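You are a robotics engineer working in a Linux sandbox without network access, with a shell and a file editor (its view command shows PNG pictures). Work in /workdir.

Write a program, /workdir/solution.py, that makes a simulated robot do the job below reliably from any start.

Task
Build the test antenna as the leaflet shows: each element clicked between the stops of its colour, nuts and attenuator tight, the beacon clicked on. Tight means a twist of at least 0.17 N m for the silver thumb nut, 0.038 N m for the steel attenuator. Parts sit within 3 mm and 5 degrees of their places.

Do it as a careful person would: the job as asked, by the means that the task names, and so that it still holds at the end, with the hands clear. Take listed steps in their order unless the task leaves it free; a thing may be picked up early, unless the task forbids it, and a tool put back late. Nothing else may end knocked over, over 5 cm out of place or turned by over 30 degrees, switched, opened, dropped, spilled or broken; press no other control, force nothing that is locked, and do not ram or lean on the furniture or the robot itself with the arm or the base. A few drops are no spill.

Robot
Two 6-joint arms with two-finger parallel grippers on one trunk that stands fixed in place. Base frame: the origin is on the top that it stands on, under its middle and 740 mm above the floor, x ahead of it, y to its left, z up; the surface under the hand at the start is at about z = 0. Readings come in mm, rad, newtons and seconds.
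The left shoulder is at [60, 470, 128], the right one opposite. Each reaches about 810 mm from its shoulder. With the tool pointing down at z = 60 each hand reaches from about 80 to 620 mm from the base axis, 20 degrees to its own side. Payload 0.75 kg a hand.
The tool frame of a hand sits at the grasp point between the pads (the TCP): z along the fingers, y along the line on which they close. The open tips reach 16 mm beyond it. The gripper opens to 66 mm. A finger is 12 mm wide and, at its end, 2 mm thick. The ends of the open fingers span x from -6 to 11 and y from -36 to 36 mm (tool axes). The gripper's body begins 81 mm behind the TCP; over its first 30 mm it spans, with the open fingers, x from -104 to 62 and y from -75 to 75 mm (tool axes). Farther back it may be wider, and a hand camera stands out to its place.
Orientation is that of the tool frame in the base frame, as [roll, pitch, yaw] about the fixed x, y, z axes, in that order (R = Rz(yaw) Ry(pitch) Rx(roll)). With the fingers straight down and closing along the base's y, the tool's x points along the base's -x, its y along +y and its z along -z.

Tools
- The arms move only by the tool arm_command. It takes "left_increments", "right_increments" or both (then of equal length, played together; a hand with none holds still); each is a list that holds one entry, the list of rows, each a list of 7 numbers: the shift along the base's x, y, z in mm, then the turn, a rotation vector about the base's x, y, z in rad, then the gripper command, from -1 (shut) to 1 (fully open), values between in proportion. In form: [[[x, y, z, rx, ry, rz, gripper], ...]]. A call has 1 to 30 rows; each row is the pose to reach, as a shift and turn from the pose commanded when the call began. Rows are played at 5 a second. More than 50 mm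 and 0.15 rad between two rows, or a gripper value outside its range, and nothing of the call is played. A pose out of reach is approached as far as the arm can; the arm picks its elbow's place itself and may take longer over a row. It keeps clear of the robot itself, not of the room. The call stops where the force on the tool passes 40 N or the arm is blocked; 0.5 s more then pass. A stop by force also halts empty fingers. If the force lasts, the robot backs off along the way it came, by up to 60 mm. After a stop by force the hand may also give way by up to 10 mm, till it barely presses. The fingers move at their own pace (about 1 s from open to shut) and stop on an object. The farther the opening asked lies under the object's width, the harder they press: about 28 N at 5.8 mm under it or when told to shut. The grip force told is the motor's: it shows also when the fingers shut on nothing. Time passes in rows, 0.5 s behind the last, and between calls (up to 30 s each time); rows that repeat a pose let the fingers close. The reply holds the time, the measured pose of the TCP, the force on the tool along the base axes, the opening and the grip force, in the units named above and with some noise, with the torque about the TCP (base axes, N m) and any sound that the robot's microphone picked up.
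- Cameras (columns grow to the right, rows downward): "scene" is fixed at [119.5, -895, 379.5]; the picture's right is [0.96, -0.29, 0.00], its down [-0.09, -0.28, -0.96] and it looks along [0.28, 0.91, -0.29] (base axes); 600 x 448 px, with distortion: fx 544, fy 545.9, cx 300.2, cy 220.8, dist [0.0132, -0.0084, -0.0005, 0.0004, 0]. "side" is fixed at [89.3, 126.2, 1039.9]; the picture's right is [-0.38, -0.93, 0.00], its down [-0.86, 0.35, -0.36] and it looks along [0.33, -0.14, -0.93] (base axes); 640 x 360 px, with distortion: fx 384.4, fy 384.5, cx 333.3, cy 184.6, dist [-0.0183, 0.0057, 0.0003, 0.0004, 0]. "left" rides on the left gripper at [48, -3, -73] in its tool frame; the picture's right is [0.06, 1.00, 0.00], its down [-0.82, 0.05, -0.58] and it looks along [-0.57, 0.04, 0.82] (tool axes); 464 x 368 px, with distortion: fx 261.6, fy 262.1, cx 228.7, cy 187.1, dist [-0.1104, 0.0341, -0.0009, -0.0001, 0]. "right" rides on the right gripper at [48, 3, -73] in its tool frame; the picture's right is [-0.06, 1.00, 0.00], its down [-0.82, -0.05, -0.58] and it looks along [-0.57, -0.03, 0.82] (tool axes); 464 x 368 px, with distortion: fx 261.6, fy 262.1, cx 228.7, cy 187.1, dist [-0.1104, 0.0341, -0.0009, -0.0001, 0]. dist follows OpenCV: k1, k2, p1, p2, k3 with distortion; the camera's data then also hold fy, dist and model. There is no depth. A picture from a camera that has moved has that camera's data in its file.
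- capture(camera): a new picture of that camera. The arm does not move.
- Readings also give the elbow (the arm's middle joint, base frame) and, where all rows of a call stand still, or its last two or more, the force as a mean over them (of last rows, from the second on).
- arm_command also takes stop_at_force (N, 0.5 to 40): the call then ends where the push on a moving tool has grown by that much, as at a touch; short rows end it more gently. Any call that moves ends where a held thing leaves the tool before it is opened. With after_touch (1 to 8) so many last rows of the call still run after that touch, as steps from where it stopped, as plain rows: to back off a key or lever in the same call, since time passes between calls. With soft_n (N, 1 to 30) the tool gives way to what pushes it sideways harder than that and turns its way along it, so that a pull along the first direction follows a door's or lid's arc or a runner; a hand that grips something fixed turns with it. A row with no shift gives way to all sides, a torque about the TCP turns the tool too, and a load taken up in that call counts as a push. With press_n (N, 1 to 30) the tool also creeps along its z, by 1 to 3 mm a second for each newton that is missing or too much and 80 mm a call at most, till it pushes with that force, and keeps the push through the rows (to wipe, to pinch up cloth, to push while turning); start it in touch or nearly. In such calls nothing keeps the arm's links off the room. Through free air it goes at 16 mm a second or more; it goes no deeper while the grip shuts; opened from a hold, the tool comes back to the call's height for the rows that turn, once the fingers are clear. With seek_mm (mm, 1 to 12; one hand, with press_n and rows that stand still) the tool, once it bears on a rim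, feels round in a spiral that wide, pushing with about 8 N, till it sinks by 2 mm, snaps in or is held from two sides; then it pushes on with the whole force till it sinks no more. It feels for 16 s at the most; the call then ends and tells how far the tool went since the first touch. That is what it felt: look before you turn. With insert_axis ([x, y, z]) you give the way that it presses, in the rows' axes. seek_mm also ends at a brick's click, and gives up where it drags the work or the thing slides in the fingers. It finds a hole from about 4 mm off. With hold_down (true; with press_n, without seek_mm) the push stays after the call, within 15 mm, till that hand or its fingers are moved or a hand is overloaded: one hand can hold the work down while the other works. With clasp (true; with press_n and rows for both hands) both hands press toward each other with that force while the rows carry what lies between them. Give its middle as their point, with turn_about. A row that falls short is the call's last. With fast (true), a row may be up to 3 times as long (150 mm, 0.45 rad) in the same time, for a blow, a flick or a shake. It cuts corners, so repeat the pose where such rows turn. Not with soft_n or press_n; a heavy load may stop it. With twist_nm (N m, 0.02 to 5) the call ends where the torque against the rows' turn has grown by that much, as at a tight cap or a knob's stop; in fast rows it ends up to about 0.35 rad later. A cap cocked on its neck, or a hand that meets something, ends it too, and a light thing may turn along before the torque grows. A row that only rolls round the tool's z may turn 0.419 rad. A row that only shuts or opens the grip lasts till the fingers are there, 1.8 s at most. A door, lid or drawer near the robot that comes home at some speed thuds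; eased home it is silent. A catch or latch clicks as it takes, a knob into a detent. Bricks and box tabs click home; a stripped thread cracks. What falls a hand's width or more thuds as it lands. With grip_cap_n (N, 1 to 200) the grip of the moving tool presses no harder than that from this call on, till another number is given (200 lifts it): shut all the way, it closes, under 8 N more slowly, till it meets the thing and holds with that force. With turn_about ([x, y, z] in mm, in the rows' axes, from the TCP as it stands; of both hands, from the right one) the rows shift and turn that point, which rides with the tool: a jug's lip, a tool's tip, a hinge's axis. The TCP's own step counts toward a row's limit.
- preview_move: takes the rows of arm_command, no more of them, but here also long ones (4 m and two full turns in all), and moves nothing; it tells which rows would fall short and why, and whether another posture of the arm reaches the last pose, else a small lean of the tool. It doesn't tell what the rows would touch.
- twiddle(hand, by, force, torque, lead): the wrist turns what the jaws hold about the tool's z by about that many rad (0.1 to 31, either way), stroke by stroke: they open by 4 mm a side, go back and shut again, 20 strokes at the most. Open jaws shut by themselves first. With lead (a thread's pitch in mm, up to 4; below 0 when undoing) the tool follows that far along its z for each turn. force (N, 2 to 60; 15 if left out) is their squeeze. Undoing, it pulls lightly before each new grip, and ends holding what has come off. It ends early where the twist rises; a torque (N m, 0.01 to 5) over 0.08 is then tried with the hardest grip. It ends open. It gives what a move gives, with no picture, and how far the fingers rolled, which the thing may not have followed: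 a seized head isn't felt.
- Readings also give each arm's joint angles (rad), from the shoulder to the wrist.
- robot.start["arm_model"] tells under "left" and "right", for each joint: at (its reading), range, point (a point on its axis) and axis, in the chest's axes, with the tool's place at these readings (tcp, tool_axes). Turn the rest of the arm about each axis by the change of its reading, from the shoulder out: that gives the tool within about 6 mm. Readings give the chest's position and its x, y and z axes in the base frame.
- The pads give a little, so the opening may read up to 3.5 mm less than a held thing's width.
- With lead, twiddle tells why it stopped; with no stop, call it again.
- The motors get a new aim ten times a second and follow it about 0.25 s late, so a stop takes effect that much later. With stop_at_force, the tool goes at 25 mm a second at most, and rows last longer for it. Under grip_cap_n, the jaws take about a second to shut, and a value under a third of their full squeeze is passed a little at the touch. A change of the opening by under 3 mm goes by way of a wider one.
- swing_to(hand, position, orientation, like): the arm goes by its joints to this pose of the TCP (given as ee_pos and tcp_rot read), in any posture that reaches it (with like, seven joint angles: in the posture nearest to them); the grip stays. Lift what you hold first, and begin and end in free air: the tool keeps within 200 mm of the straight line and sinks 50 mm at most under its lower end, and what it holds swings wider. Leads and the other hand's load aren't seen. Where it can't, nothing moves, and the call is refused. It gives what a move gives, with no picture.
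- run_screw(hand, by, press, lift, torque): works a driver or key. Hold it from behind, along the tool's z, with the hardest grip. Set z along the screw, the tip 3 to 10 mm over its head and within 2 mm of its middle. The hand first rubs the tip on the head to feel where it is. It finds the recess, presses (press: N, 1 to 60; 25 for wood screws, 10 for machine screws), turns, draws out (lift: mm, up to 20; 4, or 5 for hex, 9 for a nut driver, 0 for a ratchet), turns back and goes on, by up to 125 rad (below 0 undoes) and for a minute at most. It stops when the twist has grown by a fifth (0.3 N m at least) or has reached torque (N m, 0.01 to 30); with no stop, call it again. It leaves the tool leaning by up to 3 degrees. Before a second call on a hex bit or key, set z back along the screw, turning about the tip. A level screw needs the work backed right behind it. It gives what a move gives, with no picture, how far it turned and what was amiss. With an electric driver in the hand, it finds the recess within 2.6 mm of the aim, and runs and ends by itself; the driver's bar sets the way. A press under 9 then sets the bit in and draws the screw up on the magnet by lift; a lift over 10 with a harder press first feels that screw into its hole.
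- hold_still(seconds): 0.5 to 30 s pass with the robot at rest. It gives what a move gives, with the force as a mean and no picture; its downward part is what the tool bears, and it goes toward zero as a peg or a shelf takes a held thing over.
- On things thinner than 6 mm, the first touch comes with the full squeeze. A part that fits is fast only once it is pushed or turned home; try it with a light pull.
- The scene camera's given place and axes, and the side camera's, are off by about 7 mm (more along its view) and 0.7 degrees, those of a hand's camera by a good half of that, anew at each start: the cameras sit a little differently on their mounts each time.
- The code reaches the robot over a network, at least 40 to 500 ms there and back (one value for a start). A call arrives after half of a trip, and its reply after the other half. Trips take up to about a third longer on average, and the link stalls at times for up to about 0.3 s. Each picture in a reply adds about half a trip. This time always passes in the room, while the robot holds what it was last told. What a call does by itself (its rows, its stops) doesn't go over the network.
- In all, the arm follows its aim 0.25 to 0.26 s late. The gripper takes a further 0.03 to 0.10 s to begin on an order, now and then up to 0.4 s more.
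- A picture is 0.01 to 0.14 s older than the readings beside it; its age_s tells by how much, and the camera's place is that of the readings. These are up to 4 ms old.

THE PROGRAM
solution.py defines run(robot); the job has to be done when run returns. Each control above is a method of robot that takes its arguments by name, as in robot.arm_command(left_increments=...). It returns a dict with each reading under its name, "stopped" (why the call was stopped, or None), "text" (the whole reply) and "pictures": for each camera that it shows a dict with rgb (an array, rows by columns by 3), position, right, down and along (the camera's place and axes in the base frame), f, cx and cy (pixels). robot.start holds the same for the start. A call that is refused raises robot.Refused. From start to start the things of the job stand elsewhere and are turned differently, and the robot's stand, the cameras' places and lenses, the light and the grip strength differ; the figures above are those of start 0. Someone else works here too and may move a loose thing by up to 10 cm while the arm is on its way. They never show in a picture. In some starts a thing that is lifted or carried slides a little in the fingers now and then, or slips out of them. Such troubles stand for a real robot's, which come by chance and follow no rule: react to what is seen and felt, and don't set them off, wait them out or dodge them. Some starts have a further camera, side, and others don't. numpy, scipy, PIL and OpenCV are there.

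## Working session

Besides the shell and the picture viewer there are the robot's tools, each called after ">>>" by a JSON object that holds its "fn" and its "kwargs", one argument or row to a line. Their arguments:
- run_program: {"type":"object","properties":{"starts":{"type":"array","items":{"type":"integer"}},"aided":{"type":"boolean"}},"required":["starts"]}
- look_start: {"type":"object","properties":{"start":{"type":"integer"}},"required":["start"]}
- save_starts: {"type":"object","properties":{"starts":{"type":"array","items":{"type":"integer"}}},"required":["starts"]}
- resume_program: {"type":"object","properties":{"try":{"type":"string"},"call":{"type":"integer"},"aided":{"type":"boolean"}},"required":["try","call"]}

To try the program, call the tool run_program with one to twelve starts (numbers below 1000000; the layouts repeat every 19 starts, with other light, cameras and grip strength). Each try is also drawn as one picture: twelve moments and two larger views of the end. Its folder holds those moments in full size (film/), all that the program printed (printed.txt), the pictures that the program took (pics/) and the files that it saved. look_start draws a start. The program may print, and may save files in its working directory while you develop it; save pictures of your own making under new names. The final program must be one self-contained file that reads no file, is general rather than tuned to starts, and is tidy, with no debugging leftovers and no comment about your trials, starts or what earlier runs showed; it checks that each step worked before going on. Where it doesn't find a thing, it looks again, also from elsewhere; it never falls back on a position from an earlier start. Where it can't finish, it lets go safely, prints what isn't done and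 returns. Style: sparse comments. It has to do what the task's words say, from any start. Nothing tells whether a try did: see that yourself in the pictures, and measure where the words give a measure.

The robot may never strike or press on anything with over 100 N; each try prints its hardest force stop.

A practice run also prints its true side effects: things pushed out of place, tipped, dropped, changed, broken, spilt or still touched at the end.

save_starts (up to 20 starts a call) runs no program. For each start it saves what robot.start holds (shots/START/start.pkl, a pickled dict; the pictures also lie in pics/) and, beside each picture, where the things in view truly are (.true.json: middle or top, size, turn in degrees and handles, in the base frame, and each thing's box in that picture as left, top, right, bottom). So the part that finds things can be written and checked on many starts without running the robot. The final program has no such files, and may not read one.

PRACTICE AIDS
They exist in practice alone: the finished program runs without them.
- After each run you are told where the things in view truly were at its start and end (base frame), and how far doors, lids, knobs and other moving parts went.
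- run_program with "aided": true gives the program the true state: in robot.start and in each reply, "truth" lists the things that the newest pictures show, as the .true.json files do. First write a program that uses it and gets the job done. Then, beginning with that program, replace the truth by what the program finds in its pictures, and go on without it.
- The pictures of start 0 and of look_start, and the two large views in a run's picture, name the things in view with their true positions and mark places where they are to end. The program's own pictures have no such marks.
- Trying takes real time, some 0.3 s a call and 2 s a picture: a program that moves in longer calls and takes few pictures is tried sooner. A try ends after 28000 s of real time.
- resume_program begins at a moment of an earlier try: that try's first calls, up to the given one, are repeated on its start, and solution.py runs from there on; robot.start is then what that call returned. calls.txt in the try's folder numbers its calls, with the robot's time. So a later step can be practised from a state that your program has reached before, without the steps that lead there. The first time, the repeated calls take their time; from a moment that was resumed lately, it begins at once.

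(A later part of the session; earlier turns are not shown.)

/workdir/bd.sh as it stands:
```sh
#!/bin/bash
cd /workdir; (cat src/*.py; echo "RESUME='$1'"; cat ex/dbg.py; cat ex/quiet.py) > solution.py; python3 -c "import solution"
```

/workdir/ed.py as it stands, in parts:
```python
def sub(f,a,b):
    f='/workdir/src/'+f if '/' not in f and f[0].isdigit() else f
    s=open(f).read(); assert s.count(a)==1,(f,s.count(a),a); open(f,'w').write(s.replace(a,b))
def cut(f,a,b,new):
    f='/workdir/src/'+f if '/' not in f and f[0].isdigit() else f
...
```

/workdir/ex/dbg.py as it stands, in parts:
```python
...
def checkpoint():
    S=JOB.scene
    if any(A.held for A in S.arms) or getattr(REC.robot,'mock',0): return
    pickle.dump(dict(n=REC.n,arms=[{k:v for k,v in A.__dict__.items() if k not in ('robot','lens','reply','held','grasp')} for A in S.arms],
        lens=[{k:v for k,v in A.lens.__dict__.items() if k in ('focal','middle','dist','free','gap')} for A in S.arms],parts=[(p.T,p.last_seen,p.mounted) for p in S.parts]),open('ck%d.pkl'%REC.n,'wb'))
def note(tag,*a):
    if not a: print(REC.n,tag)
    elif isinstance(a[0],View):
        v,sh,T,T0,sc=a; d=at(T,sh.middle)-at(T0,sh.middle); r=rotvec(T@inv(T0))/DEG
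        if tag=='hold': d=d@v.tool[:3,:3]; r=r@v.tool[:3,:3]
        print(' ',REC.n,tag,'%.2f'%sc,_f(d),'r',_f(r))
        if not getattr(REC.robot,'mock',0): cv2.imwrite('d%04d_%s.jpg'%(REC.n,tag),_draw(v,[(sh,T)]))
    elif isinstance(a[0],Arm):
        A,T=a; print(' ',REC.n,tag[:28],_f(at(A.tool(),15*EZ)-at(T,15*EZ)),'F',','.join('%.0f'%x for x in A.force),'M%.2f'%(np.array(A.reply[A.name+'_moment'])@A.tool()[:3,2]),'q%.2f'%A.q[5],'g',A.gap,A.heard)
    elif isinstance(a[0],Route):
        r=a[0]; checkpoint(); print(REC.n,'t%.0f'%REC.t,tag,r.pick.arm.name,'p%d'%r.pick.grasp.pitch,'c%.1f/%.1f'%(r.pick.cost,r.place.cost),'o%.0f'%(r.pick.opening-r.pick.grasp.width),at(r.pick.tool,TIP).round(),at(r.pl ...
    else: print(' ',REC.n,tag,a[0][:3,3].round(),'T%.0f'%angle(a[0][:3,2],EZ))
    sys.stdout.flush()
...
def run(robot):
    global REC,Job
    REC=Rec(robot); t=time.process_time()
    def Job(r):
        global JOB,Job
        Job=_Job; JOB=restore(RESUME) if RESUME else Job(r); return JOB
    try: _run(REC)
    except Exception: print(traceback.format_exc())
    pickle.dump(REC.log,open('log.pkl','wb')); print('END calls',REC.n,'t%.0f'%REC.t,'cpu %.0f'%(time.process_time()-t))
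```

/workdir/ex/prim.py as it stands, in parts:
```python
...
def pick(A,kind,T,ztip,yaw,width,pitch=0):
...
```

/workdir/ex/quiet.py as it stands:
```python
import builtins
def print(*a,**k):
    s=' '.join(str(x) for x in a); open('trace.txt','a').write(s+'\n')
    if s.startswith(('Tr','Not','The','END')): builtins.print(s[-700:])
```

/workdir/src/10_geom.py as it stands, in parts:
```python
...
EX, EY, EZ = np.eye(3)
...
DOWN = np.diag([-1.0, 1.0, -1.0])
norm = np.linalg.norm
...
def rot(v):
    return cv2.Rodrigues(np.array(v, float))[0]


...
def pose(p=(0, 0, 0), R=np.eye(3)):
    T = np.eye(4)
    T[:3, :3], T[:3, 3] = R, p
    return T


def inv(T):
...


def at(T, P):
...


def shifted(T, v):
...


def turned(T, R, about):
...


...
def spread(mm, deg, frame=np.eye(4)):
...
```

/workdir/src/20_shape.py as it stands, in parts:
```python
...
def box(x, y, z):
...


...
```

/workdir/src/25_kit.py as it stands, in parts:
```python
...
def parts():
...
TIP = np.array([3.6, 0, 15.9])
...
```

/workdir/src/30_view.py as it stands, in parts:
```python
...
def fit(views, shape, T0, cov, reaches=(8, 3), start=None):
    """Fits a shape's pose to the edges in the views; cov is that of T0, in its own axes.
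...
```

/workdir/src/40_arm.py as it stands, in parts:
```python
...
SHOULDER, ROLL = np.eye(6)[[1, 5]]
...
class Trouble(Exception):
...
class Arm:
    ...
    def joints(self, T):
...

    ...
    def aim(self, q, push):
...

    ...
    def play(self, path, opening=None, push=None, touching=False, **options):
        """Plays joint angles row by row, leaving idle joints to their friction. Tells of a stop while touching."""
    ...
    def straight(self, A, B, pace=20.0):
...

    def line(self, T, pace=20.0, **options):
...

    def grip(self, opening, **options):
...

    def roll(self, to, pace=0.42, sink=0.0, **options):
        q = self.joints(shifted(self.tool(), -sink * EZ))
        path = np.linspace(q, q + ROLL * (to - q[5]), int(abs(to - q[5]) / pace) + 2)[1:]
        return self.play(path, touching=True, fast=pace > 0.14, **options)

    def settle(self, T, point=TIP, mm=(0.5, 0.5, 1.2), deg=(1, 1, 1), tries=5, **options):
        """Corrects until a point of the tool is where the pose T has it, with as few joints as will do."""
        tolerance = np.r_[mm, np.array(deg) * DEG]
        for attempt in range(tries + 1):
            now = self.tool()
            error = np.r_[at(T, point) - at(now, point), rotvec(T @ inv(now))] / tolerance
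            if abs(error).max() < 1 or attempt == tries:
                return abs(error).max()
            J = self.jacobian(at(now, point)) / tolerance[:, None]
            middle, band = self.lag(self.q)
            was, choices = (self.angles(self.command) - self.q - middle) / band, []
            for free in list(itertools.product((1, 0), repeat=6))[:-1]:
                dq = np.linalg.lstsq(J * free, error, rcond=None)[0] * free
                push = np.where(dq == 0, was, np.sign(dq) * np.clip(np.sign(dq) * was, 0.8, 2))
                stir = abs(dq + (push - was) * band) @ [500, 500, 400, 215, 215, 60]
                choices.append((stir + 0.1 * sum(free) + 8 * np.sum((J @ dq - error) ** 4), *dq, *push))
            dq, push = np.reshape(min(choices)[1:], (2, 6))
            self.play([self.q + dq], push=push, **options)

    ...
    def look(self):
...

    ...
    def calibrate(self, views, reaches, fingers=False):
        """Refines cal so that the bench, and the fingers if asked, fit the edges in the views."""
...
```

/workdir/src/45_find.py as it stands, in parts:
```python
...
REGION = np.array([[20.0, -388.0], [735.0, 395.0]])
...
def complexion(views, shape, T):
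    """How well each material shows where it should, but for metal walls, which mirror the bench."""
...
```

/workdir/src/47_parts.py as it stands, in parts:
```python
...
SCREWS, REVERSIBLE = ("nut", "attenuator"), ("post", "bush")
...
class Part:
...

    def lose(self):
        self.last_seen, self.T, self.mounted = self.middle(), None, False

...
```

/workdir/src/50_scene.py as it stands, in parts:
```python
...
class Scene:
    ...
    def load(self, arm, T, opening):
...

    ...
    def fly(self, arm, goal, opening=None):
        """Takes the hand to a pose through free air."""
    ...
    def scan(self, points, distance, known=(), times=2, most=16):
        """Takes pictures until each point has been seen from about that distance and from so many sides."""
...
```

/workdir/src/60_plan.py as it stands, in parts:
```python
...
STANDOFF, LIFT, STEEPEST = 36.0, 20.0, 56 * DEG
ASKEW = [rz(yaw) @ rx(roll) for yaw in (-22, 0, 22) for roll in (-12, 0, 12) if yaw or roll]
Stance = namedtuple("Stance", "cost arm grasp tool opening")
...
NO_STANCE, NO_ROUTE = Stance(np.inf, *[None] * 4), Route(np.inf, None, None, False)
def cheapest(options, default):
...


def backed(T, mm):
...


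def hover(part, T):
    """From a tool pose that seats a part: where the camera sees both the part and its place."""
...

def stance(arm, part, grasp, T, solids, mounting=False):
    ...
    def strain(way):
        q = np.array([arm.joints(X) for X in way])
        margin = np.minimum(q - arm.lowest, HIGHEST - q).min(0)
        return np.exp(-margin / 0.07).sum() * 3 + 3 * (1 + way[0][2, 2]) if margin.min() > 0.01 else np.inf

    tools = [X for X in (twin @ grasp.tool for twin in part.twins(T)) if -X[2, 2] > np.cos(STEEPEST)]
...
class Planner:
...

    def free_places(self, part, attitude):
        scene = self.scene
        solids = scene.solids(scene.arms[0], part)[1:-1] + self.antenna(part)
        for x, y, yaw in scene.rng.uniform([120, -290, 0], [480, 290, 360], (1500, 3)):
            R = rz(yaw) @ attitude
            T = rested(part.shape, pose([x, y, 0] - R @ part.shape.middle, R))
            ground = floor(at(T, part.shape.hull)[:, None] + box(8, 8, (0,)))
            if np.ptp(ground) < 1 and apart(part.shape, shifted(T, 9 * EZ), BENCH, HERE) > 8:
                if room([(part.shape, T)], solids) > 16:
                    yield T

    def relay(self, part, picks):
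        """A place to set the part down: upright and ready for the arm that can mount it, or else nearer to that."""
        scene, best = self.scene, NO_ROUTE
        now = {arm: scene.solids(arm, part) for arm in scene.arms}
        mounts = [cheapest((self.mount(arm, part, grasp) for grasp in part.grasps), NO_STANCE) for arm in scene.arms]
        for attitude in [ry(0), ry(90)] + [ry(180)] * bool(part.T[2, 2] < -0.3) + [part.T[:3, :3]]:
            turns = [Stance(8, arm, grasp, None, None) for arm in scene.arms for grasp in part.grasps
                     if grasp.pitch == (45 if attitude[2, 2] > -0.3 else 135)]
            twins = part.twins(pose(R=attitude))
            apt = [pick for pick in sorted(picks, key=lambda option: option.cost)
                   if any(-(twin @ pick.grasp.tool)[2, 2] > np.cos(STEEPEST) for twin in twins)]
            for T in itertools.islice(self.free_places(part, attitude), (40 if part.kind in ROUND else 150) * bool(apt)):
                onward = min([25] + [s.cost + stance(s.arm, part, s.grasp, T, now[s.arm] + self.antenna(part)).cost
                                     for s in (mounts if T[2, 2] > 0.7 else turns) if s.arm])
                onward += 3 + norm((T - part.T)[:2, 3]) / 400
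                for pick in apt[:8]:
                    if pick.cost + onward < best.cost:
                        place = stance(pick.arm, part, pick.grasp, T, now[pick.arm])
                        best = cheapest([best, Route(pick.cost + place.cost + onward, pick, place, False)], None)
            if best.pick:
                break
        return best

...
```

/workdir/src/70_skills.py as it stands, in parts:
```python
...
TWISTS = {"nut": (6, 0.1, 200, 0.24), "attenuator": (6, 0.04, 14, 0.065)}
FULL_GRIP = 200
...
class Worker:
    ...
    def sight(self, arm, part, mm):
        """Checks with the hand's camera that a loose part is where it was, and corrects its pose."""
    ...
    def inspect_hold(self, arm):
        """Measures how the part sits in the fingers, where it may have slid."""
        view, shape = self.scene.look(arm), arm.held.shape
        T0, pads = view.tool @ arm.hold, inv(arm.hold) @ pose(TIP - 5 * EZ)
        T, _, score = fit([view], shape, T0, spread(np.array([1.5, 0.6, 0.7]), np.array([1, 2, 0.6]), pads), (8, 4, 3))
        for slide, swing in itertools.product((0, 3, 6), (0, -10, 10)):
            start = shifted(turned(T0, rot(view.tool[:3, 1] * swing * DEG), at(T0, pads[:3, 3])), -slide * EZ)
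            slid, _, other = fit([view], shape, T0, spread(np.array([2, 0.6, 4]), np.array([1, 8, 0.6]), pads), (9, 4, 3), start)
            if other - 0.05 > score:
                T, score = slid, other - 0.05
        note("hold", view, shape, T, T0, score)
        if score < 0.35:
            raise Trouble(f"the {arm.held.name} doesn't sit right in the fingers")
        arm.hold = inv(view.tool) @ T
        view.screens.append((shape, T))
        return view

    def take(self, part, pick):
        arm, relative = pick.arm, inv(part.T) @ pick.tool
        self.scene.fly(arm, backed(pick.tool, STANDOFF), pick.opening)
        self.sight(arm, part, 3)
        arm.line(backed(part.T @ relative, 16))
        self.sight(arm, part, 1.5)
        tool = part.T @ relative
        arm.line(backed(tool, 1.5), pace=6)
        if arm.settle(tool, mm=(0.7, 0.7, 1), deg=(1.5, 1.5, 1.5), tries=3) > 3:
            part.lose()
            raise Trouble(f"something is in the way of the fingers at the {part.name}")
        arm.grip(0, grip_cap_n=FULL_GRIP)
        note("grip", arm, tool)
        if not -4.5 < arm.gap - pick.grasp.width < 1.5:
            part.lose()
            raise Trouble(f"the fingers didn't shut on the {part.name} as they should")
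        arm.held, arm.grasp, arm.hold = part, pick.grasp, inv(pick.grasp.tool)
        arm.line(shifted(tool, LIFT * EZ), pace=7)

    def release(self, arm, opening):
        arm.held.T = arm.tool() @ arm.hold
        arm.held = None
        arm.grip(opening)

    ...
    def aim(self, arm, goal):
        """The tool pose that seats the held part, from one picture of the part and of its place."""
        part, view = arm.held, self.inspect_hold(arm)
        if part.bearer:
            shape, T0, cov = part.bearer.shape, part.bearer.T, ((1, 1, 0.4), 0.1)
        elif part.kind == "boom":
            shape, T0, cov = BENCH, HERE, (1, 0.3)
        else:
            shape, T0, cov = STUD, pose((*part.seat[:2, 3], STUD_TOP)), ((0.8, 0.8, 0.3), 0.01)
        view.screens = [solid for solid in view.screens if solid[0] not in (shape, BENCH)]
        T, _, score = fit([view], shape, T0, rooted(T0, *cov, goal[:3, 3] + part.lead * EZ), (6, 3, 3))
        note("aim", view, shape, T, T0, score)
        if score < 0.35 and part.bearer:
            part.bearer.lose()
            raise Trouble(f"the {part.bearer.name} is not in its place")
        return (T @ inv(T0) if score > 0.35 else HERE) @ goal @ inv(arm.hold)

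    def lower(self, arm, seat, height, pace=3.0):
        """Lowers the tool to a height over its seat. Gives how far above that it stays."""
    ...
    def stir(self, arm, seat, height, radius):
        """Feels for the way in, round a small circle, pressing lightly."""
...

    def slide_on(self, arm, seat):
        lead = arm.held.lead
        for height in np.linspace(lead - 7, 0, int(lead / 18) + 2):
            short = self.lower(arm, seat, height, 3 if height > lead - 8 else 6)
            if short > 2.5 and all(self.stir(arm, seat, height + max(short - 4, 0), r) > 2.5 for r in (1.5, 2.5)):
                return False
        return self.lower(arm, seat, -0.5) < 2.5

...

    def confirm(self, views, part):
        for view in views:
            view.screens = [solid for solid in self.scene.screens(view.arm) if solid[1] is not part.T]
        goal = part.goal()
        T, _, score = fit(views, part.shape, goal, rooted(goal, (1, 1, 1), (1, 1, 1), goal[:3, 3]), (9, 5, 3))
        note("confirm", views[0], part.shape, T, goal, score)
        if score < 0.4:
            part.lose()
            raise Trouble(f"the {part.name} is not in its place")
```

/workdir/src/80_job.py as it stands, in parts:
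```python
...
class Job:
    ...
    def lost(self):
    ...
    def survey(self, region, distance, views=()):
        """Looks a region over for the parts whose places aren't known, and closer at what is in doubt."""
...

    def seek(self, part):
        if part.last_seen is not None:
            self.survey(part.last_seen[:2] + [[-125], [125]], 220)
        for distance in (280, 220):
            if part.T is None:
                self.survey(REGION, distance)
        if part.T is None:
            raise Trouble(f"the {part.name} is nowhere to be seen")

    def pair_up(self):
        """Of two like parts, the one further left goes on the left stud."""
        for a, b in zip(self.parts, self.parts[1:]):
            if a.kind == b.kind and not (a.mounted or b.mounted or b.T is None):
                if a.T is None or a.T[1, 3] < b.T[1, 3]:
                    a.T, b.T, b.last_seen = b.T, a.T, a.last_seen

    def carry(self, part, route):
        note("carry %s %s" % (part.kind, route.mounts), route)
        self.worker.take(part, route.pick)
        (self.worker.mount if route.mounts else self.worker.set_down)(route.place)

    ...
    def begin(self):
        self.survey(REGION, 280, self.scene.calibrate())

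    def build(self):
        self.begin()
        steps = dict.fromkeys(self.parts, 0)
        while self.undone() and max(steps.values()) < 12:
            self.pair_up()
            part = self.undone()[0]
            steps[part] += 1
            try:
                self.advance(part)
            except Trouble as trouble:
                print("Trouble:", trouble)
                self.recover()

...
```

```bash
cd /workdir && python3 - <<'E'
from ed import *
sub('60_plan.py','''        return np.exp(-margin / 0.07).sum() * 3 + 3 * (1 + way[0][2, 2]) if margin.min() > 0.01 else np.inf
''','''        unwound = abs(q[0, 5] - WOUND * arm.side) * (mounting and part.kind in SCREWS)
        return 3 * np.exp(-margin / 0.07).sum() + 3 * (1 + way[0][2, 2]) + unwound if margin.min() > 0.01 else np.inf
''')
sub('60_plan.py','ASKEW = [','WOUND = 2.8\nASKEW = [')
sub('70_skills.py','''            if other - 0.05 > score:
                T, score = slid, other - 0.05''','''            if other - 0.1 > score:
                T, score = slid, other - 0.1''')
cut('70_skills.py','    def take(','    def release','''    def seize(self, part, stand, tool):
        arm, grasp = stand.arm, stand.grasp
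        arm.line(backed(tool, 2), pace=6)
        if arm.settle(backed(tool, 0.5), mm=(0.7, 0.7, 1), deg=(1.5, 1.5, 1.5), tries=3) > 3:
            part.lose()
            raise Trouble(f"something is in the way of the fingers at the {part.name}")
        self.shut(arm, part, grasp, FULL_GRIP)
        note("grip", arm, tool)
        miss = at(inv(arm.tool()) @ tool, TIP) - TIP
        arm.held, arm.grasp, arm.hold = part, grasp, shifted(inv(grasp.tool), miss * [0.7, 0, 1])

    def shut(self, arm, part, grasp, force):
        arm.grip(0, grip_cap_n=force)
        if not -4.5 < arm.gap - grasp.width < 1.5:
            part.lose()
            raise Trouble(f"the fingers didn't shut on the {part.name} as they should")

    def take(self, part, pick):
        arm, relative = pick.arm, inv(part.T) @ pick.tool
        self.scene.fly(arm, backed(pick.tool, STANDOFF), pick.opening)
        self.sight(arm, part, 3)
        arm.line(backed(part.T @ relative, 16))
        self.sight(arm, part, 1.5)
        self.seize(part, pick, part.T @ relative)
        arm.line(shifted(part.T @ relative, LIFT * EZ), pace=7)

''')
cut('70_skills.py','    def slide_on(','    def confirm','''    def slide_on(self, arm, seat, above):
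        first = min(arm.held.lead - 7, above - 2)
        for height in np.linspace(first, -0.5, int(first / 18) + 2):
            short = self.lower(arm, seat, height, 3 if height == first else 6)
            if short > 3 and all(self.stir(arm, seat, height + max(short - 4, 0), r) > 3 for r in (1.5, 2.5)):
                return False
        return (arm.tool() - seat)[2, 3] < 3

    def click_on(self, arm, seat, above):
        arm.heard = ""
        for height in (min(above, 4), 0, -2, -4, -6, -8):
            short = self.lower(arm, seat, height)
            if "snap" not in arm.heard and short + height > 2.5 and short > 2.5:
                short = self.stir(arm, seat, height, 1.5)
            if "snap" in arm.heard:
                self.lower(arm, seat, min(height, -1.5))
                return True
            if short + height > 5 and short > 3:
                break
        return False

    def screw_on(self, arm, seat, above):
        part, grasp = arm.held, arm.grasp
        height = min(part.lead - 5, above - 1.5)
        if self.lower(arm, seat, height, 2) > 3.6 and all(self.stir(arm, seat, height, r) > 3.6 for r in (1.2, 2.2)):
            return False
        light, snug, hard, tight = TWISTS[part.kind]
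        wound, axis, left = WOUND * arm.side, (seat @ arm.hold)[:3, 3], (arm.tool() - seat)[2, 3]
        turns = np.arange(0, min(WOUND + arm.q[5] * arm.side, 4.5), 0.14)
        arm.heard = ""
        arm.play([arm.joints(shifted(turned(seat, rot(-a * EZ), axis), (left - 1 - a / 6) * EZ)) for a in turns],
                 touching=True, twist_nm=tight)
        note("first", arm, seat)
        left = min((arm.tool() - seat)[2, 3], part.lead - 3)
        self.release(arm, grasp.width + 10)

        def stroke(start, force, twist, pace, pad):
            arm.roll(start)
            q = arm.joints(pose(axis + (grasp.tool[2, 3] + max(left, 0)) * EZ, DOWN))
            tool = arm.tool(q + ROLL * (start - q[5])) @ pose(-pad * EX)
            arm.settle(tool, 12 * EZ, mm=(0.7, 0.7, 1.2), deg=(1, 1, 5), tries=4)
            self.shut(arm, part, grasp, force)
            stop = arm.roll(-start, pace, twist_nm=twist)
            note("stroke %.1f %s" % (left, bool(stop)), arm, tool)
            arm.grip(grasp.width + 10)
            if "pop" in arm.heard:
                part.lose()
                raise Trouble("an element came off the boom")
            return "torque" in (stop or "")

        for _ in range(16):
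            if (stroke(wound, light, snug, 0.42, 0) or left < -2) and stroke(wound / 5, hard, tight, 0.05, 1.5):
                return True
            left -= 0.85
        part.lose()
        raise Trouble(f"the {part.name} doesn't get tight")

    def fasten(self, place, seat):
        """Slides, clicks or screws the held part home and draws back; if it doesn't go, with the part."""
        arm, part = place.arm, place.arm.held
        how = self.screw_on if part.kind in SCREWS else self.click_on if part.bearer else self.slide_on
        fastened = how(arm, seat, (arm.tool() - seat)[2, 3])
        if fastened and arm.held:
            self.release(arm, place.opening)
        elif fastened:
            arm.roll(arm.joints(seat)[5], opening=place.opening)
        clear = shifted(seat, (part.lead + 4) * EZ)
        arm.play(arm.straight(arm.tool(), clear, 10) + arm.straight(clear, hover(part, place.tool), 10))
        if fastened:
            part.T, part.mounted = part.goal(), True
            self.confirm([self.scene.look(arm)], part)
        return fastened

    def mount(self, place):
        arm = place.arm
        part, goal = arm.held, place.tool @ inv(place.grasp.tool)
        self.scene.fly(arm, hover(part, place.tool))
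        for _ in range(4):
            seat = self.aim(arm, goal)
            arm.line(shifted(seat, (part.lead + 5) * EZ), pace=7)
            arm.settle(shifted(seat, (part.lead + 3.5) * EZ), arm.hold[:3, 3], (0.5, 0.5, 2),
                       (0.3, 1, 0.15) if part.kind == "boom" else (1, 1, 1))
            note("over", arm, seat)
            if self.fasten(place, seat):
                return
        raise Trouble(f"the {part.name} doesn't go on")

    def finish(self, part, place):
        """Takes hold of a part that already sits on its place, and fastens it."""
        arm, relative = place.arm, inv(part.goal()) @ place.tool
        self.scene.fly(arm, hover(part, place.tool), place.opening)
        self.sight(arm, part, 1.5)
        tool = part.T @ relative
        seat = shifted(tool, (place.tool - tool)[2, 3] * EZ)
        arm.line(shifted(seat, (part.lead + 5) * EZ), pace=10)
        self.seize(part, place, tool)
        if not self.fasten(place, seat):
            self.mount(place)

''')
cut('40_arm.py','    def roll(','    def settle','''    def roll(self, to, pace=0.42, **options):
        path = np.linspace(self.q, self.q + ROLL * (to - self.q[5]), int(abs(to - self.q[5]) / pace) + 2)[1:]
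        return self.play(path, touching=True, fast=pace > 0.14, **options)

''')
sub('47_parts.py','    def lose(self):','''    def started(self):
        """Whether it sits on its place, be it not yet home."""
        off = at(inv(self.goal()), self.T[:3, 3])
        return norm(off[:2]) < 3 and -3 < off[2] < self.lead + 2 and self.T[2, 2] > 0.99

    def lose(self):''')
sub('80_job.py','''    def seek(self, part):
        if part.last_seen is not None:
''','''    def look_in_place(self, part):
        goal, shape = part.goal(), part.shape
        views = self.scene.scan(at(goal, shape.middle) + box(16, 16, (5, part.lead + 10)), 170, most=3)
        for height in np.arange(0, part.lead + 3, 3) * bool(views):
            start = shifted(goal, height * EZ)
            T, _, score = fit(views, shape, start, spread(2, 3), (8, 4, 3))
            yield score * np.sqrt(complexion(views, shape, T)), T

    def seek(self, part):
        if part.last_seen is not None and norm((part.last_seen - part.goal()[:3, 3])[:2]) < 30:
            score, T = max(self.look_in_place(part), key=lambda option: option[0], default=(0, None))
            note("in place %.2f" % score, T)
            part.T = T if score > 0.5 else None
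        if part.T is None and part.last_seen is not None:
''')
sub('80_job.py','np.arange(0, part.lead + 3, 3) * bool(views)','np.arange(0, (part.lead + 3) * bool(views), 3)')
cut('80_job.py','    def pair_up(','    def carry','')
sub('80_job.py','''        self.survey(REGION, 280, self.scene.calibrate())
''','''        """Finds the bench and the parts. Of two like parts, the one further left is for the left stud."""
        self.survey(REGION, 280, self.scene.calibrate())
        if self.lost():
            self.survey(REGION, 230)
        for a, b in zip(self.parts, self.parts[1:]):
            if a.kind == b.kind and b.T is not None and a.T is not None and a.T[1, 3] < b.T[1, 3]:
                a.T, b.T = b.T, a.T
''')
sub('80_job.py','            self.pair_up()\n','')
sub('80_job.py','''        if part.kind == "boom":
            for other''','''        place = self.planner.best_mount(part) if part.started() else NO_STANCE
        if place.arm:
            return self.worker.finish(part, place)
        if part.kind == "boom":
            for other''')
sub('80_job.py','self.planner.best_mount(part)','cheapest(self.planner.mounts(part), None)')
sub('60_plan.py','''        mounts = [cheapest((self.mount(arm, part, grasp) for grasp in part.grasps), NO_STANCE) for arm in scene.arms]
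''','''        mounts = self.mounts(part)
''')
sub('60_plan.py','    def free_places(','''    def mounts(self, part):
        return [cheapest((self.mount(arm, part, grasp) for grasp in part.grasps), None) for arm in self.scene.arms]

    def free_places(''')
E
./bd.sh /workdir/runs/025_start226/ck200.pkl; grep -n '^ *19[89]\|^ *20[01]' runs/025_start226/calls.txt | cut -c1-100
```

```text
198:198 377.9 s arm_command
199:199 379.3 s arm_command
200:200 379.5 s capture
201:201 383.2 s arm_command
```

>>> {"fn": "resume_program", "kwargs": {
  "try": "025_start226",
  "call": 200,
  "aided": true
}}

```text
start 226: the program ran to its end; ended at 380 s after 0 calls; force stops 0; side effects: none; picture: runs/026_start226/film.png
truly, at the start (base frame, mm): aluminium boom middle [273.0, -110.0, 24.0], turned -90.0 degrees; black post middle [116.0, -3.0, 23.0], turned -67.0 degrees; cream bush middle [231.0, 128.0, 14.0], turned 38.0 degrees; black post middle [463.0, -230.0, 31.0], turned -47.0 degrees; cream bush middle [394.0, -350.0, 14.0], turned 0.0 degrees; silver thumb nut middle [295.0, 126.0, 15.0], turned -90.0 degrees; silver thumb nut middle [305.0, -340.0, 16.0], turned 56.0 degrees; black reflector middle [463.0, -397.0, 24.0], turned -171.0 degrees; white dipole middle [549.0, 211.0, 20.0], turned 44.0 degrees; brown director middle [436.0, -288.0, 24.0], turned 28.0 degrees; red director middle [473.0, -36.0, 24.0], turned 5.0 degrees; orange director middle [219.0, -419.0, 19.0], turned -107.0 degrees; yellow director middle [457.0, 40.0, 24.0], turned 96.0 degrees; green director middle [526.0, -449.0, 16.0], turned 118.0 degrees; blue director middle [343.0, 179.0, 24.0], turned 95.0 degrees; purple director middle [192.0, -62.0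, 16.0], turned 58.0 degrees
truly, at the end (base frame, mm): aluminium boom middle [365.0, -110.0, 89.0], turned -90.0 degrees; black post middle [365.0, 67.0, 45.0], turned -7.0 degrees; cream bush middle [365.0, 66.0, 74.0], turned -173.0 degrees; black post middle [365.0, -287.0, 45.0], turned 50.0 degrees; cream bush middle [365.0, -286.0, 74.0], turned 59.0 degrees; silver thumb nut middle [295.0, 126.0, 15.0], turned -90.0 degrees; silver thumb nut middle [305.0, -340.0, 16.0], turned 56.0 degrees; black reflector middle [463.0, -397.0, 24.0], turned -171.0 degrees; white dipole middle [549.0, 211.0, 20.0], turned 44.0 degrees; brown director middle [436.0, -288.0, 24.0], turned 28.0 degrees; red director middle [473.0, -36.0, 24.0], turned 5.0 degrees; orange director middle [219.0, -419.0, 19.0], turned -107.0 degrees; yellow director middle [183.0, 34.0, 16.0], turned -98.0 degrees; green director middle [526.0, -449.0, 16.0], turned 118.0 degrees; blue director middle [343.0, 179.0, 24.0], turned 95.0 degrees; purple director middle [192.0, -62.0, 16.0], turned 58.0 degrees
Traceback (most recent call last):
  File "solution.py", line 1850, in run
    try: _run(REC)
         ~~~~^^^^^
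  File "solution.py", line 1787, in run
    job = Job(robot)
  File "solution.py", line 1849, in Job
    Job=_Job; JOB=restore(RESUME) if RESUME else Job(r); return JOB
                  ~~~~~~~^^^^^^^^
  File "solution.py", line 1837, in restore
    d=pickle.load(open(f,'rb')); J=Job.__new__(Job); S=J.scene=Scene.__new__(Scene); S.parts=J.parts=leaflet(); S.rng=np.random.default_rng(0); S.arms=[]
                  ~~~~^^^^^^^^
FileNotFoundError: [Errno 2] No such file or directory: '/workdir/runs/025_start226/ck200.pkl'

END calls 0 t0 cpu 0
```

```bash
cd /workdir; ls runs/025_start226 | grep -v '^d0' | tr '\n' ' '; ls runs/025_start226 | wc -l; wc -l src/*.py | tail -1
```

```text
calls.txt film film.png log.pkl pics printed.txt solution.py trace.txt 8
 1793 total
```

```bash
cd /workdir && sed -i "s/ or getattr(REC.robot,'mock',0)//; s/if not getattr(REC.robot,'mock',0): //" ex/dbg.py && sed -i "s/print('END calls',REC.n/print('END real %.0f calls'%(time.time()-t0),REC.n/; s/REC=Rec(robot); t=time.process_time()/REC=Rec(robot); t=time.process_time(); t0=time.time()/" ex/dbg.py && ./bd.sh
```

```text
(no output)
```

>>> {"fn": "run_program", "kwargs": {
  "starts": [214,226],
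  "aided": true
}}

```text
start 214: the program ran to its end; ended at 2183 s after 1069 calls; force stops 0; side effects: none; picture: runs/027_start214/film.png
truly, at the start (base frame, mm): aluminium boom middle [273.0, -10.0, 24.0], turned -90.0 degrees; black post middle [626.0, 288.0, 23.0], turned -82.0 degrees; cream bush middle [472.0, 168.0, 14.0], turned -106.0 degrees; black post middle [466.0, -300.0, 31.0], turned 178.0 degrees; cream bush middle [150.0, -213.0, 6.0], turned 148.0 degrees; silver thumb nut middle [312.0, 144.0, 15.0], turned -1.0 degrees; silver thumb nut middle [305.0, -256.0, 15.0], turned 76.0 degrees; black reflector middle [177.0, -287.0, 16.0], turned -173.0 degrees; white dipole middle [499.0, 260.0, 20.0], turned -13.0 degrees; brown director middle [389.0, -351.0, 24.0], turned 36.0 degrees; red director middle [190.0, 338.0, 16.0], turned -171.0 degrees; orange director middle [496.0, -124.0, 16.0], turned -168.0 degrees; yellow director middle [185.0, 208.0, 16.0], turned -39.0 degrees; green director middle [166.0, -154.0, 16.0], turned 165.0 degrees; blue director middle [240.0, 293.0, 24.0], turned -106.0 degrees; purple director middle [182.0, 126.0, 16.0], turned 167.0 degrees
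truly, at the end (base frame, mm): aluminium boom middle [365.0, -9.0, 89.0], turned -90.0 degrees; black post middle [366.0, 166.0, 45.0], turned 8.0 degrees; cream bush middle [366.0, 166.0, 74.0], turned -169.0 degrees; black post middle [366.0, -186.0, 45.0], turned 55.0 degrees; cream bush middle [366.0, -186.0, 74.0], turned -138.0 degrees; silver thumb nut middle [366.0, 166.0, 102.0], turned 71.0 degrees; silver thumb nut middle [366.0, -186.0, 102.0], turned 180.0 degrees; black reflector middle [365.0, 129.0, 102.0], turned -91.0 degrees; white dipole middle [368.0, 90.0, 109.0], turned 89.0 degrees; brown director middle [365.0, 55.0, 102.0], turned 91.0 degrees; red director middle [365.0, 21.0, 102.0], turned 91.0 degrees; orange director middle [365.0, -13.0, 102.0], turned -89.0 degrees; yellow director middle [365.0, -47.0, 102.0], turned -90.0 degrees; green director middle [365.0, -81.0, 102.0], turned -90.0 degrees; blue director middle [365.0, -115.0, 102.0], turned 89.0 degrees; purple director middle [365.0, -149.0, 102.0], turned 88.0 degrees
Trouble: something is in the way of the fingers at the orange element
Trouble: an element came off the boom
Trouble: stopped in row 7 (left hand): the held thing left the tool; the commanded pose is now the measured one
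Trouble: the attenuator is no longer where it was
Trouble: the attenuator is nowhere to be seen
Trouble: the attenuator is nowhere to be seen
Trouble: stopped in row 7 (left hand): the held thing left the tool; the commanded pose is now the measured one
Trouble: the attenuator is no longer where it was
Trouble: the attenuator is nowhere to be seen
Trouble: the attenuator is nowhere to be seen
Not done: attenuator, beacon
END real 3214 calls 1069 t2182 cpu 312

start 226: the program ran to its end; ended at 1267 s after 746 calls; force stops 0; side effects: none; picture: runs/027_start226/film.png
truly, at the start (base frame, mm): aluminium boom middle [273.0, -110.0, 24.0], turned -90.0 degrees; black post middle [116.0, -3.0, 23.0], turned -67.0 degrees; cream bush middle [231.0, 128.0, 14.0], turned 38.0 degrees; black post middle [463.0, -230.0, 31.0], turned -47.0 degrees; cream bush middle [394.0, -350.0, 14.0], turned 0.0 degrees; silver thumb nut middle [295.0, 126.0, 15.0], turned -90.0 degrees; silver thumb nut middle [305.0, -340.0, 16.0], turned 56.0 degrees; black reflector middle [463.0, -397.0, 24.0], turned -171.0 degrees; white dipole middle [549.0, 211.0, 20.0], turned 44.0 degrees; brown director middle [436.0, -288.0, 24.0], turned 28.0 degrees; red director middle [473.0, -36.0, 24.0], turned 5.0 degrees; orange director middle [219.0, -419.0, 19.0], turned -107.0 degrees; yellow director middle [457.0, 40.0, 24.0], turned 96.0 degrees; green director middle [526.0, -449.0, 16.0], turned 118.0 degrees; blue director middle [343.0, 179.0, 24.0], turned 95.0 degrees; purple director middle [192.0, -62.0, 16.0], turned 58.0 degrees
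truly, at the end (base frame, mm): aluminium boom middle [365.0, -110.0, 89.0], turned -90.0 degrees; black post middle [365.0, 67.0, 45.0], turned -7.0 degrees; cream bush middle [365.0, 66.0, 74.0], turned 174.0 degrees; black post middle [365.0, -286.0, 45.0], turned 51.0 degrees; cream bush middle [364.0, -286.0, 74.0], turned 46.0 degrees; silver thumb nut middle [365.0, 66.0, 102.0], turned 62.0 degrees; silver thumb nut middle [365.0, -286.0, 102.0], turned -179.0 degrees; black reflector middle [365.0, 28.0, 102.0], turned -90.0 degrees; white dipole middle [365.0, -7.0, 107.0], turned 89.0 degrees; brown director middle [365.0, -46.0, 102.0], turned -89.0 degrees; red director middle [365.0, -80.0, 102.0], turned -89.0 degrees; orange director middle [365.0, -114.0, 102.0], turned 90.0 degrees; yellow director middle [365.0, -148.0, 102.0], turned 89.0 degrees; green director middle [365.0, -182.0, 102.0], turned 91.0 degrees; blue director middle [365.0, -216.0, 102.0], turned 92.0 degrees; purple director middle [364.0, -250.0, 102.0], turned -91.0 degrees
Trouble: the fingers didn't shut on the nut as they should
Trouble: the fingers didn't shut on the nut as they should
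Trouble: the white element is no longer where it was
Trouble: something is in the way of the fingers at the blue element
Trouble: the fingers didn't shut on the attenuator as they should
Trouble: stopped in row 7 (right hand): the held thing left the tool; the commanded pose is now the measured one
Trouble: something is in the way of the fingers at the attenuator
Trouble: the hand fell short of its aim
Trouble: the hand fell short of its aim
Trouble: the hand fell short of its aim
Trouble: the hand fell short of its aim
Trouble: the hand fell short of its aim
Trouble: the hand fell short of its aim
Trouble: the hand fell short of its aim
Trouble: the hand fell short of its aim
Not done: attenuator, beacon
END real 2106 calls 746 t1267 cpu 123
```

```bash
cd /workdir; f(){ grep -v 'found\|sight\|grip' runs/$1/trace.txt | awk -v a="$2" '$0~a{f=1} f' | head -$3 | cut -c1-100; }; f 027_start214 'carry nut' 16; echo; f 027_start226 'carry nut' 44; echo;  f 027_start214 'carry attenuator True' 22; echo; f 027_start226 'carry attenuator True' 24
```

```text
169 t338 carry nut True left p0 c2.3/0.8 o18 [309. 154.  12.] [366. 173.  98.]
  180 hold 0.83 1.2,0.0,-1.3 r 0.2,-0.3,-0.1
  180 aim 0.55 -0.4,-0.1,-0.0 r 0.0,-0.0,-0.0
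  184 over -0.1,-0.0,13.3 F -5,7,-2 M-0.00 q2.58 g 23.0 
  185 lower 4 -0.5,-0.1,7.8 F 2,-3,16 M-0.00 q2.57 g 22.3 
  187 first -1.1,-1.7,7.3 F 7,-6,1 M-0.07 q-1.89 g 22.0 
  197 stroke 6.3 False -0.5,0.2,-0.6 F 2,-1,0 M0.00 q-2.79 g 22.7 
  204 stroke 5.4 False 0.4,-0.1,1.3 F 2,-1,0 M-0.02 q-2.79 g 22.8 
  214 stroke 4.6 False 0.4,-0.3,1.3 F 0,0,-1 M-0.03 q-2.79 g 22.9 
  222 stroke 3.7 False -0.2,0.1,-1.0 F 3,-5,4 M0.02 q-2.79 g 22.7 
  228 stroke 2.9 False 0.2,-0.1,0.4 F 2,-5,-0 M-0.01 q-2.79 g 22.9 
  235 stroke 2.0 False 0.5,0.1,0.9 F -0,0,0 M-0.07 q-2.79 g 23.3 
  245 stroke 1.2 True -1.9,-5.9,0.5 F 3,-5,2 M0.03 q2.09 g 22.1 
  254 stroke 1.2 True 0.3,-0.6,0.6 F 4,-3,3 M0.07 q0.45 g 23.9 
  258 confirm 0.90 -0.8,-0.2,0.7 r -1.2,-0.4,0.0
258 t488 carry nut True right p0 c1.0/1.5 o18 [ 304. -250.   12.] [ 368. -175.   98.]

193 t341 carry nut True left p0 c0.9/0.8 o18 [294. 239.  12.] [366. 173.  98.]
  205 hold 0.82 -0.7,0.0,-1.0 r 0.1,0.6,-0.0
  205 aim 0.46 -0.5,-0.3,-0.0 r -0.0,0.0,0.0
  207 over -0.3,0.3,13.3 F -3,5,-0 M0.01 q2.64 g 22.3 
  208 lower 4 -0.3,-0.2,6.9 F 4,-5,14 M-0.01 q2.63 g 22.4 
  210 first -0.2,0.8,6.3 F -6,8,-0 M-0.04 q-1.85 g 22.3 
  216 stroke 6.3 False -0.3,0.3,-2.3 F 3,-4,-0 M-0.06 q-2.80 g 22.9 
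  223 stroke 5.4 False -0.9,0.6,-0.5 F -2,1,-0 M-0.02 q-2.79 g 22.8 
  233 stroke 4.6 False -0.3,0.4,-1.4 F -5,6,-1 M-0.03 q-2.79 g 23.2 
  239 stroke 3.7 False 0.0,0.2,-1.1 F 4,-5,-0 M-0.03 q-2.79 g 22.9 
  245 stroke 2.9 False -0.9,0.5,-1.9 F 2,-3,-0 M-0.02 q-2.79 g 22.9 
  253 stroke 2.0 False -0.4,0.1,-0.6 F 0,0,1 M-0.09 q-2.79 g 23.0 
  262 stroke 1.2 True -2.4,5.0,1.0 F -7,10,2 M-0.08 q0.40 g 1.2 
  271 stroke 1.2 True -0.3,-1.4,-0.4 F 1,-0,1 M0.04 q-0.12 g 22.5 
  275 confirm 0.90 -0.8,-0.3,0.5 r -1.2,-0.5,-0.0
275 t479 carry nut True right p0 c0.9/1.5 o18 [ 304. -231.   12.] [ 368. -176.   98.]
  288 hold 0.70 1.6,-0.1,-1.1 r 0.4,2.5,-0.0
  288 aim 0.64 -0.8,0.5,0.0 r 0.0,-0.0,-0.0
  291 over 0.2,0.1,13.7 F -4,-3,-2 M-0.00 q-2.63 g 22.5 
  292 lower 4 -0.5,-0.6,5.7 F 1,-1,12 M-0.05 q-2.63 g 22.5 
  294 first 2.2,-2.5,4.9 F -10,-6,-0 M-0.08 q1.90 g 22.4 
  301 stroke 4.9 False 0.3,-0.3,-0.4 F -0,-0,0 M-0.00 q2.79 g 23.1 
  307 stroke 4.1 False -0.4,-0.8,1.6 F -2,-1,-1 M-0.07 q2.79 g 22.9 
Trouble: the fingers didn't shut on the nut as they should
  319 in place 0.82 [ 365. -176.   98.] T1
  328 lower 2 -1.0,-0.0,3.3 F 5,4,3 M-0.04 q-2.62 g 22.2 
  330 first 0.6,-1.0,2.3 F 6,4,0 M-0.01 q1.85 g 22.2 
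  338 stroke 2.3 False -0.9,0.3,-0.3 F -3,-2,-0 M-0.04 q2.79 g 22.8 
  345 stroke 1.5 False -1.1,-0.1,1.0 F -1,-1,0 M-0.09 q2.79 g 22.7 
Trouble: the fingers didn't shut on the nut as they should
  356 in place 0.79 [ 365. -176.   95.] T1
  365 lower -1 0.7,-0.3,0.5 F 8,4,3 M-0.03 q-2.59 g 22.6 
  367 first 0.7,-0.2,-0.1 F 8,4,-2 M-0.03 q1.88 g 22.6 
  377 stroke -0.1 True -3.6,8.1,0.4 F 0,0,1 M0.02 q1.67 g 21.2 
  386 stroke -0.1 True 0.4,-1.2,-0.9 F 1,0,-0 M0.02 q0.16 g 22.5 
  390 confirm 0.84 -0.7,-0.0,-0.1 r -1.5,-0.7,-0.1
390 t666 carry white True left p12 c0.9/1.2 o18 [549. 321.  19.] [366. 102. 104.]
Trouble: the white element is no longer where it was
402 t691 carry white True left p12 c0.9/1.2 o18 [598. 307.  19.] [366. 102. 104.]
  416 hold 0.86 0.2,-0.0,0.4 r -0.0,1.1,-0.1
  416 aim 0.85 -1.3,0.3,0.9 r -0.1,0.2,-0.0
  419 over 0.5,-0.4,13.7 F -8,16,-4 M-0.01 q-2.21 g 21.2 
  420 lower 4 -0.1,0.7,2.7 F 9,-18,3 M0.00 q-2.20 g 21.2 
  421 lower 0 0.0,0.0,0.6 F 11,-17,5 M0.03 q-2.19 g 21.2 snap

608 t1091 carry attenuator True left p0 c0.5/0.7 o18 [256.  52.  18.] [366.  99. 128.]
  619 hold 0.79 -0.0,0.0,-0.3 r -0.1,-0.6,0.0
  619 aim 0.84 -0.2,-0.2,1.1 r -0.1,-0.1,0.0
  625 over -0.9,0.5,10.3 F -8,10,-4 M0.00 q2.69 g 12.3 snap
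  626 lower 1 -0.6,0.9,2.8 F 8,-11,4 M-0.03 q2.69 g 12.3 snap
  628 first 0.2,0.5,2.6 F -1,1,-0 M0.04 q1.53 g 12.3 
   HEARD 635 pop
  636 stroke 2.6 False 0.9,-0.6,-2.3 F 1,0,0 M-0.03 q-2.80 g 13.2 pop
Trouble: an element came off the boom
  642 in place 0.61 [365. 103. 122.] T1
  650 lower 1 0.5,-0.3,3.9 F 3,-3,5 M0.03 q2.68 g 12.2 pop
  652 first -0.4,0.7,3.3 F -7,10,0 M0.04 q-1.80 g 12.2 
  662 stroke 3.3 False -0.4,-0.3,0.7 F -0,0,-0 M-0.03 q-2.79 g 13.4 
  672 stroke 2.5 False -0.1,0.5,0.4 F 2,-2,1 M-0.02 q-2.79 g 13.5 
   STOP 679 stopped in row 7 (left hand): the held thing left the tool; the commanded pose is now th
Trouble: stopped in row 7 (left hand): the held thing left the tool; the commanded pose is now the m
Trouble: the attenuator is no longer where it was
  689 in place 0.16 [364. 102. 119.] T8
Trouble: the attenuator is nowhere to be seen
  777 in place 0.11 [366. 104. 114.] T3
Trouble: the attenuator is nowhere to be seen
  870 in place 0.56 [365. 102. 121.] T0

647 t1103 carry attenuator True right p0 c0.5/1.0 o18 [253.  50.  18.] [368. 104. 128.]
  658 hold 0.82 -0.0,0.0,-0.7 r -0.2,-0.2,-0.0
  658 aim 0.88 -0.1,0.5,0.3 r 0.0,-0.1,0.0
  664 over -0.2,-0.7,10.6 F -10,-14,-6 M-0.01 q-2.69 g 12.8 snap
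  665 lower 1 -0.1,-0.2,6.0 F 9,13,3 M-0.04 q-2.68 g 12.8 snap
   HEARD 666 pop
  666 stir 1 0.5,0.0,4.6 F 2,3,-1 M0.02 q-2.69 g 12.8 snappop
  668 first 1.4,-0.6,3.3 F 5,7,1 M-0.04 q1.79 g 12.8 
  678 stroke 3.3 False 0.0,-0.2,-3.0 F -7,-9,-2 M-0.00 q2.79 g 13.3 
Trouble: the fingers didn't shut on the attenuator as they should
  692 in place 0.61 [366. 103. 121.] T0
  701 lower 1 -0.3,-0.0,3.3 F -9,-16,0 M-0.06 q-2.68 g 12.6 
  703 first 2.6,-1.1,2.6 F 8,10,2 M0.01 q1.79 g 12.6 
  713 stroke 2.6 False -0.8,-0.4,1.4 F 5,7,2 M-0.10 q2.80 g 13.2 
   STOP 719 stopped in row 7 (right hand): the held thing left the tool; the commanded pose is now t
Trouble: stopped in row 7 (right hand): the held thing left the tool; the commanded pose is now the 
Trouble: something is in the way of the fingers at the attenuator
Trouble: the hand fell short of its aim
Trouble: the hand fell short of its aim
Trouble: the hand fell short of its aim
Trouble: the hand fell short of its aim
Trouble: the hand fell short of its aim
Trouble: the hand fell short of its aim
Trouble: the hand fell short of its aim
```

```bash
cd /workdir && cat > lg.py <<'E'
import pickle,sys,glob,numpy as np
np.set_printoptions(precision=1,suppress=True)
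L=pickle.load(open(glob.glob(f'/workdir/runs/{sys.argv[1]}*/log.pkl')[0],'rb')); n0=int(sys.argv[4]) if len(sys.argv)>4 else 0; A='left'
for i,(n,k,r) in enumerate(L):
    if n=='arm_command': A='left' if 'left_increments' in k else 'right'
    if not int(sys.argv[2])<=i+1+n0<=int(sys.argv[3]): continue
    if n=='capture': print(i+1+n0,'pic'); continue
    rows=np.array(k[A+'_increments'][0]) if n=='arm_command' else np.zeros((1,7))
    ex={a:str(v)[:70] for a,v in r.items() if a not in('text','truth','time_s','chest position','chest axes') and not a.startswith(('left_','right_','stopped in')) and v}
    print(i+1+n0,'%.1f'%r['time_s'],A[0],len(rows),rows[-1,:3],'%.0f°'%np.degrees(np.linalg.norm(rows[-1,3:6])),'|',*r[A+'_ee_pos'],'F',*[round(x) for x in r[A+'_contact_force']],'M',r[A+'_moment'][2],'g',r[A+'_finger_gap'],r[A+'_grasp_force'],[a[:50]+v for a,v in ex.items()] or '')
E
python3 lg.py 027_start226 309 314; python3 lg.py 027_start226 716 733; grep -B4 'in the way of the fingers at the [ob]' runs/027_*/trace.txt | cut -c19-130
```

```text
309 539.9 r 7 [-0.9  0.   0.7] 160° | 361.6 -284.2 121.6 F -3 -2 -3 M 0.0 g 34.8 0.1 ["right joints allow a turn about the tool's z of[2.967, -2.967]"]
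310 542.0 r 7 [-0.2 -0.1 -0.3] 160° | 362.2 -283.8 121.9 F 0 0 0 M 0.01 g 34.8 0.1 ["right joints allow a turn about the tool's z of[5.76, -0.175]"]
311 542.8 r 1 [ 0.5  0.  -4.6] 1° | 363.8 -282.9 119.8 F 4 2 3 M 0.0 g 34.8 0.1 ["right joints allow a turn about the tool's z of[5.76, -0.175]"]
312 543.7 r 1 [-0.4 -0.5 -1.6] 0° | 363.1 -283.6 117.2 F 4 2 2 M 0.03 g 34.8 0.0 ["right joints allow a turn about the tool's z of[5.76, -0.175]"]
313 544.6 r 1 [1.1 0.9 2.3] 0° | 362.6 -283.7 116.7 F -1 -1 -3 M 0.02 g 26.2 0.0 ["right joints allow a turn about the tool's z of[5.76, -0.175]"]
314 546.0 r 1 [-0.5 -0.1 -0.5] 0° | 362.5 -283.9 116.7 F 2 1 0 M 0.0 g 36.8 0.1 ["right joints allow a turn about the tool's z of[5.76, -0.175]"]
716 1213.2 r 7 [-0.1 -0.1 -0.5] 160° | 361.9 -6.6 150.4 F -6 -10 -4 M -0.02 g 23.3 0.0 ["right joints allow a turn about the tool's z of[5.76, -0.175]"]
717 1214.2 r 1 [ 0.2  0.3 -3.5] 0° | 362.6 -5.6 148.2 F 5 7 4 M -0.01 g 23.3 0.0 ["right joints allow a turn about the tool's z of[5.76, -0.175]"]
718 1215.1 r 1 [0.4 0.2 2.6] 0° | 362.2 -6.1 150.6 F -6 -10 0 M 0.02 g 13.4 4.9 ["right joints allow a turn about the tool's z of[5.76, -0.175]"]
719 1217.5 r 7 [-0.3 -0.4  2.8] 160° | 363.2 -6.3 149.8 F 1 3 1 M 0.03 g 0.0 0.1 ['stoppedstopped in row 7 (right hand): the held thing left the tool; the comma', "right joints allow a turn about the tool's z of[3.84, -2.094]"]
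720 1218.7 r 1 [0. 0. 0.] 0° | 363.2 -6.4 149.8 F 2 2 1 M -0.05 g 0.0 0.1 
721 1219.9 r 1 [0. 0. 0.] 0° | 362.8 -6.7 151.1 F 0 -2 0 M 0.02 g 29.8 0.1 ["right joints allow a turn about the tool's z of[3.84, -2.094]"]
722 1221.8 r 6 [-0.6 -1.1 21.6] 1° | 362.8 -7.5 179.1 F -8 -12 -5 M -0.05 g 29.8 0.0 ["right joints allow a turn about the tool's z of[3.84, -2.094]"]
723 1226.1 r 16 [-21.2 -10.9   1.7] 105° | 343.7 -17.1 163.0 F 10 15 5 M -0.01 g 31.9 0.1 ["right joints allow a turn about the tool's z of[5.585, -0.349]"]
724 pic
725 1227.9 r 7 [ 21.9  10.5 -24.6] 43° | 351.4 -12.3 159.3 F -10 -14 -5 M 0.0 g 31.9 0.0 ['right hand out of reach, approached as far as the row 4 (row 4: joint 6 at its end (1 is at the shoulder); short by 2.0 ', "right joints allow a turn about the tool's z of[6.109, 0.0]"]
726 1229.0 r 3 [ 7.2  3.3 -8.6] 16° | 352.2 -10.5 156.8 F -9 -14 -5 M 0.02 g 31.9 0.1 ['right hand out of reach, approached as far as the row 2 (row 2: joint 6 at its end (1 is at the shoulder); short by 7.0 ', "right joints allow a turn about the tool's z of[6.109, 0.0]"]
727 1229.9 r 2 [29.8 -9.9 -6.7] 9° | 352.2 -10.4 156.8 F -9 -14 -5 M -0.05 g 31.9 0.1 ['right hand out of reach, approached as far as the row 1 (row 1: joint 6 at its end (1 is at the shoulder); short by 16.0', "right joints allow a turn about the tool's z of[6.109, 0.0]"]
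728 1230.8 r 1 [ 0.9 -0.7 -0.2] 0° | 352.6 -10.5 156.8 F -2 -4 0 M -0.02 g 31.9 0.2 ["right joints allow a turn about the tool's z of[6.109, 0.0]"]
729 1231.7 r 1 [0.3 0.5 1.8] 0° | 352.6 -10.5 156.8 F -7 -11 -4 M 0.02 g 31.9 0.1 ["right joints allow a turn about the tool's z of[6.109, 0.0]"]
730 1234.7 r 8 [ 19.6 -36.4  61.7] 42° | 372.8 -46.4 219.5 F -11 -12 -6 M -0.04 g 66.0 0.2 ["right joints allow a turn about the tool's z of[5.411, -0.524]"]
731 1236.1 r 3 [-11.  -11.8  12.4] 21° | 366.0 -53.9 215.5 F 11 13 6 M -0.08 g 66.0 0.1 ["right joints allow a turn about the tool's z of[5.061, -0.873]"]
732 1238.9 r 8 [-35.9  18.   24.5] 44° | 329.1 -36.1 242.1 F 4 8 2 M 0.01 g 66.0 0.1 ["right joints allow a turn about the tool's z of[4.363, -1.745]"]
733 1241.2 r 8 [-16.   -4.8  22.6] 21° | 312.3 -44.9 279.9 F -7 -14 -9 M 0.04 g 66.0 0.1 ["right joints allow a turn about the tool's z of[4.014, -2.094]"]
trace.txt-  444 confirm 0.87 0.0,0.9,2.1 r 0.9,0.5,0.8
trace.txt-444 t808 carry orange True right p12 c2.4/2.0 o18 [ 496. -115.   19.] [366.  -4. 104.]
trace.txt-  448 sight 0.77 -0.1,0.2,0.1 r 0.1,0.1,1.2
trace.txt-  450 sight 0.69 -0.1,0.6,-0.1 r 0.0,0.1,-0.5
trace.txt:Trouble: something is in the way of the fingers at the orange element

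trace.txt-  570 sight 0.81 0.3,0.2,0.0 r 0.2,-0.1,-0.4
trace.txt-570 t961 carry blue True right p0 c0.4/1.5 o18 [190. 189.  19.] [ 366. -106.  103.]
trace.txt-  573 sight 0.78 1.0,-0.4,-0.1 r 0.1,0.1,0.2
trace.txt-  575 sight 0.81 0.2,0.1,0.0 r 0.0,0.2,-0.4
trace.txt:Trouble: something is in the way of the fingers at the blue element
```

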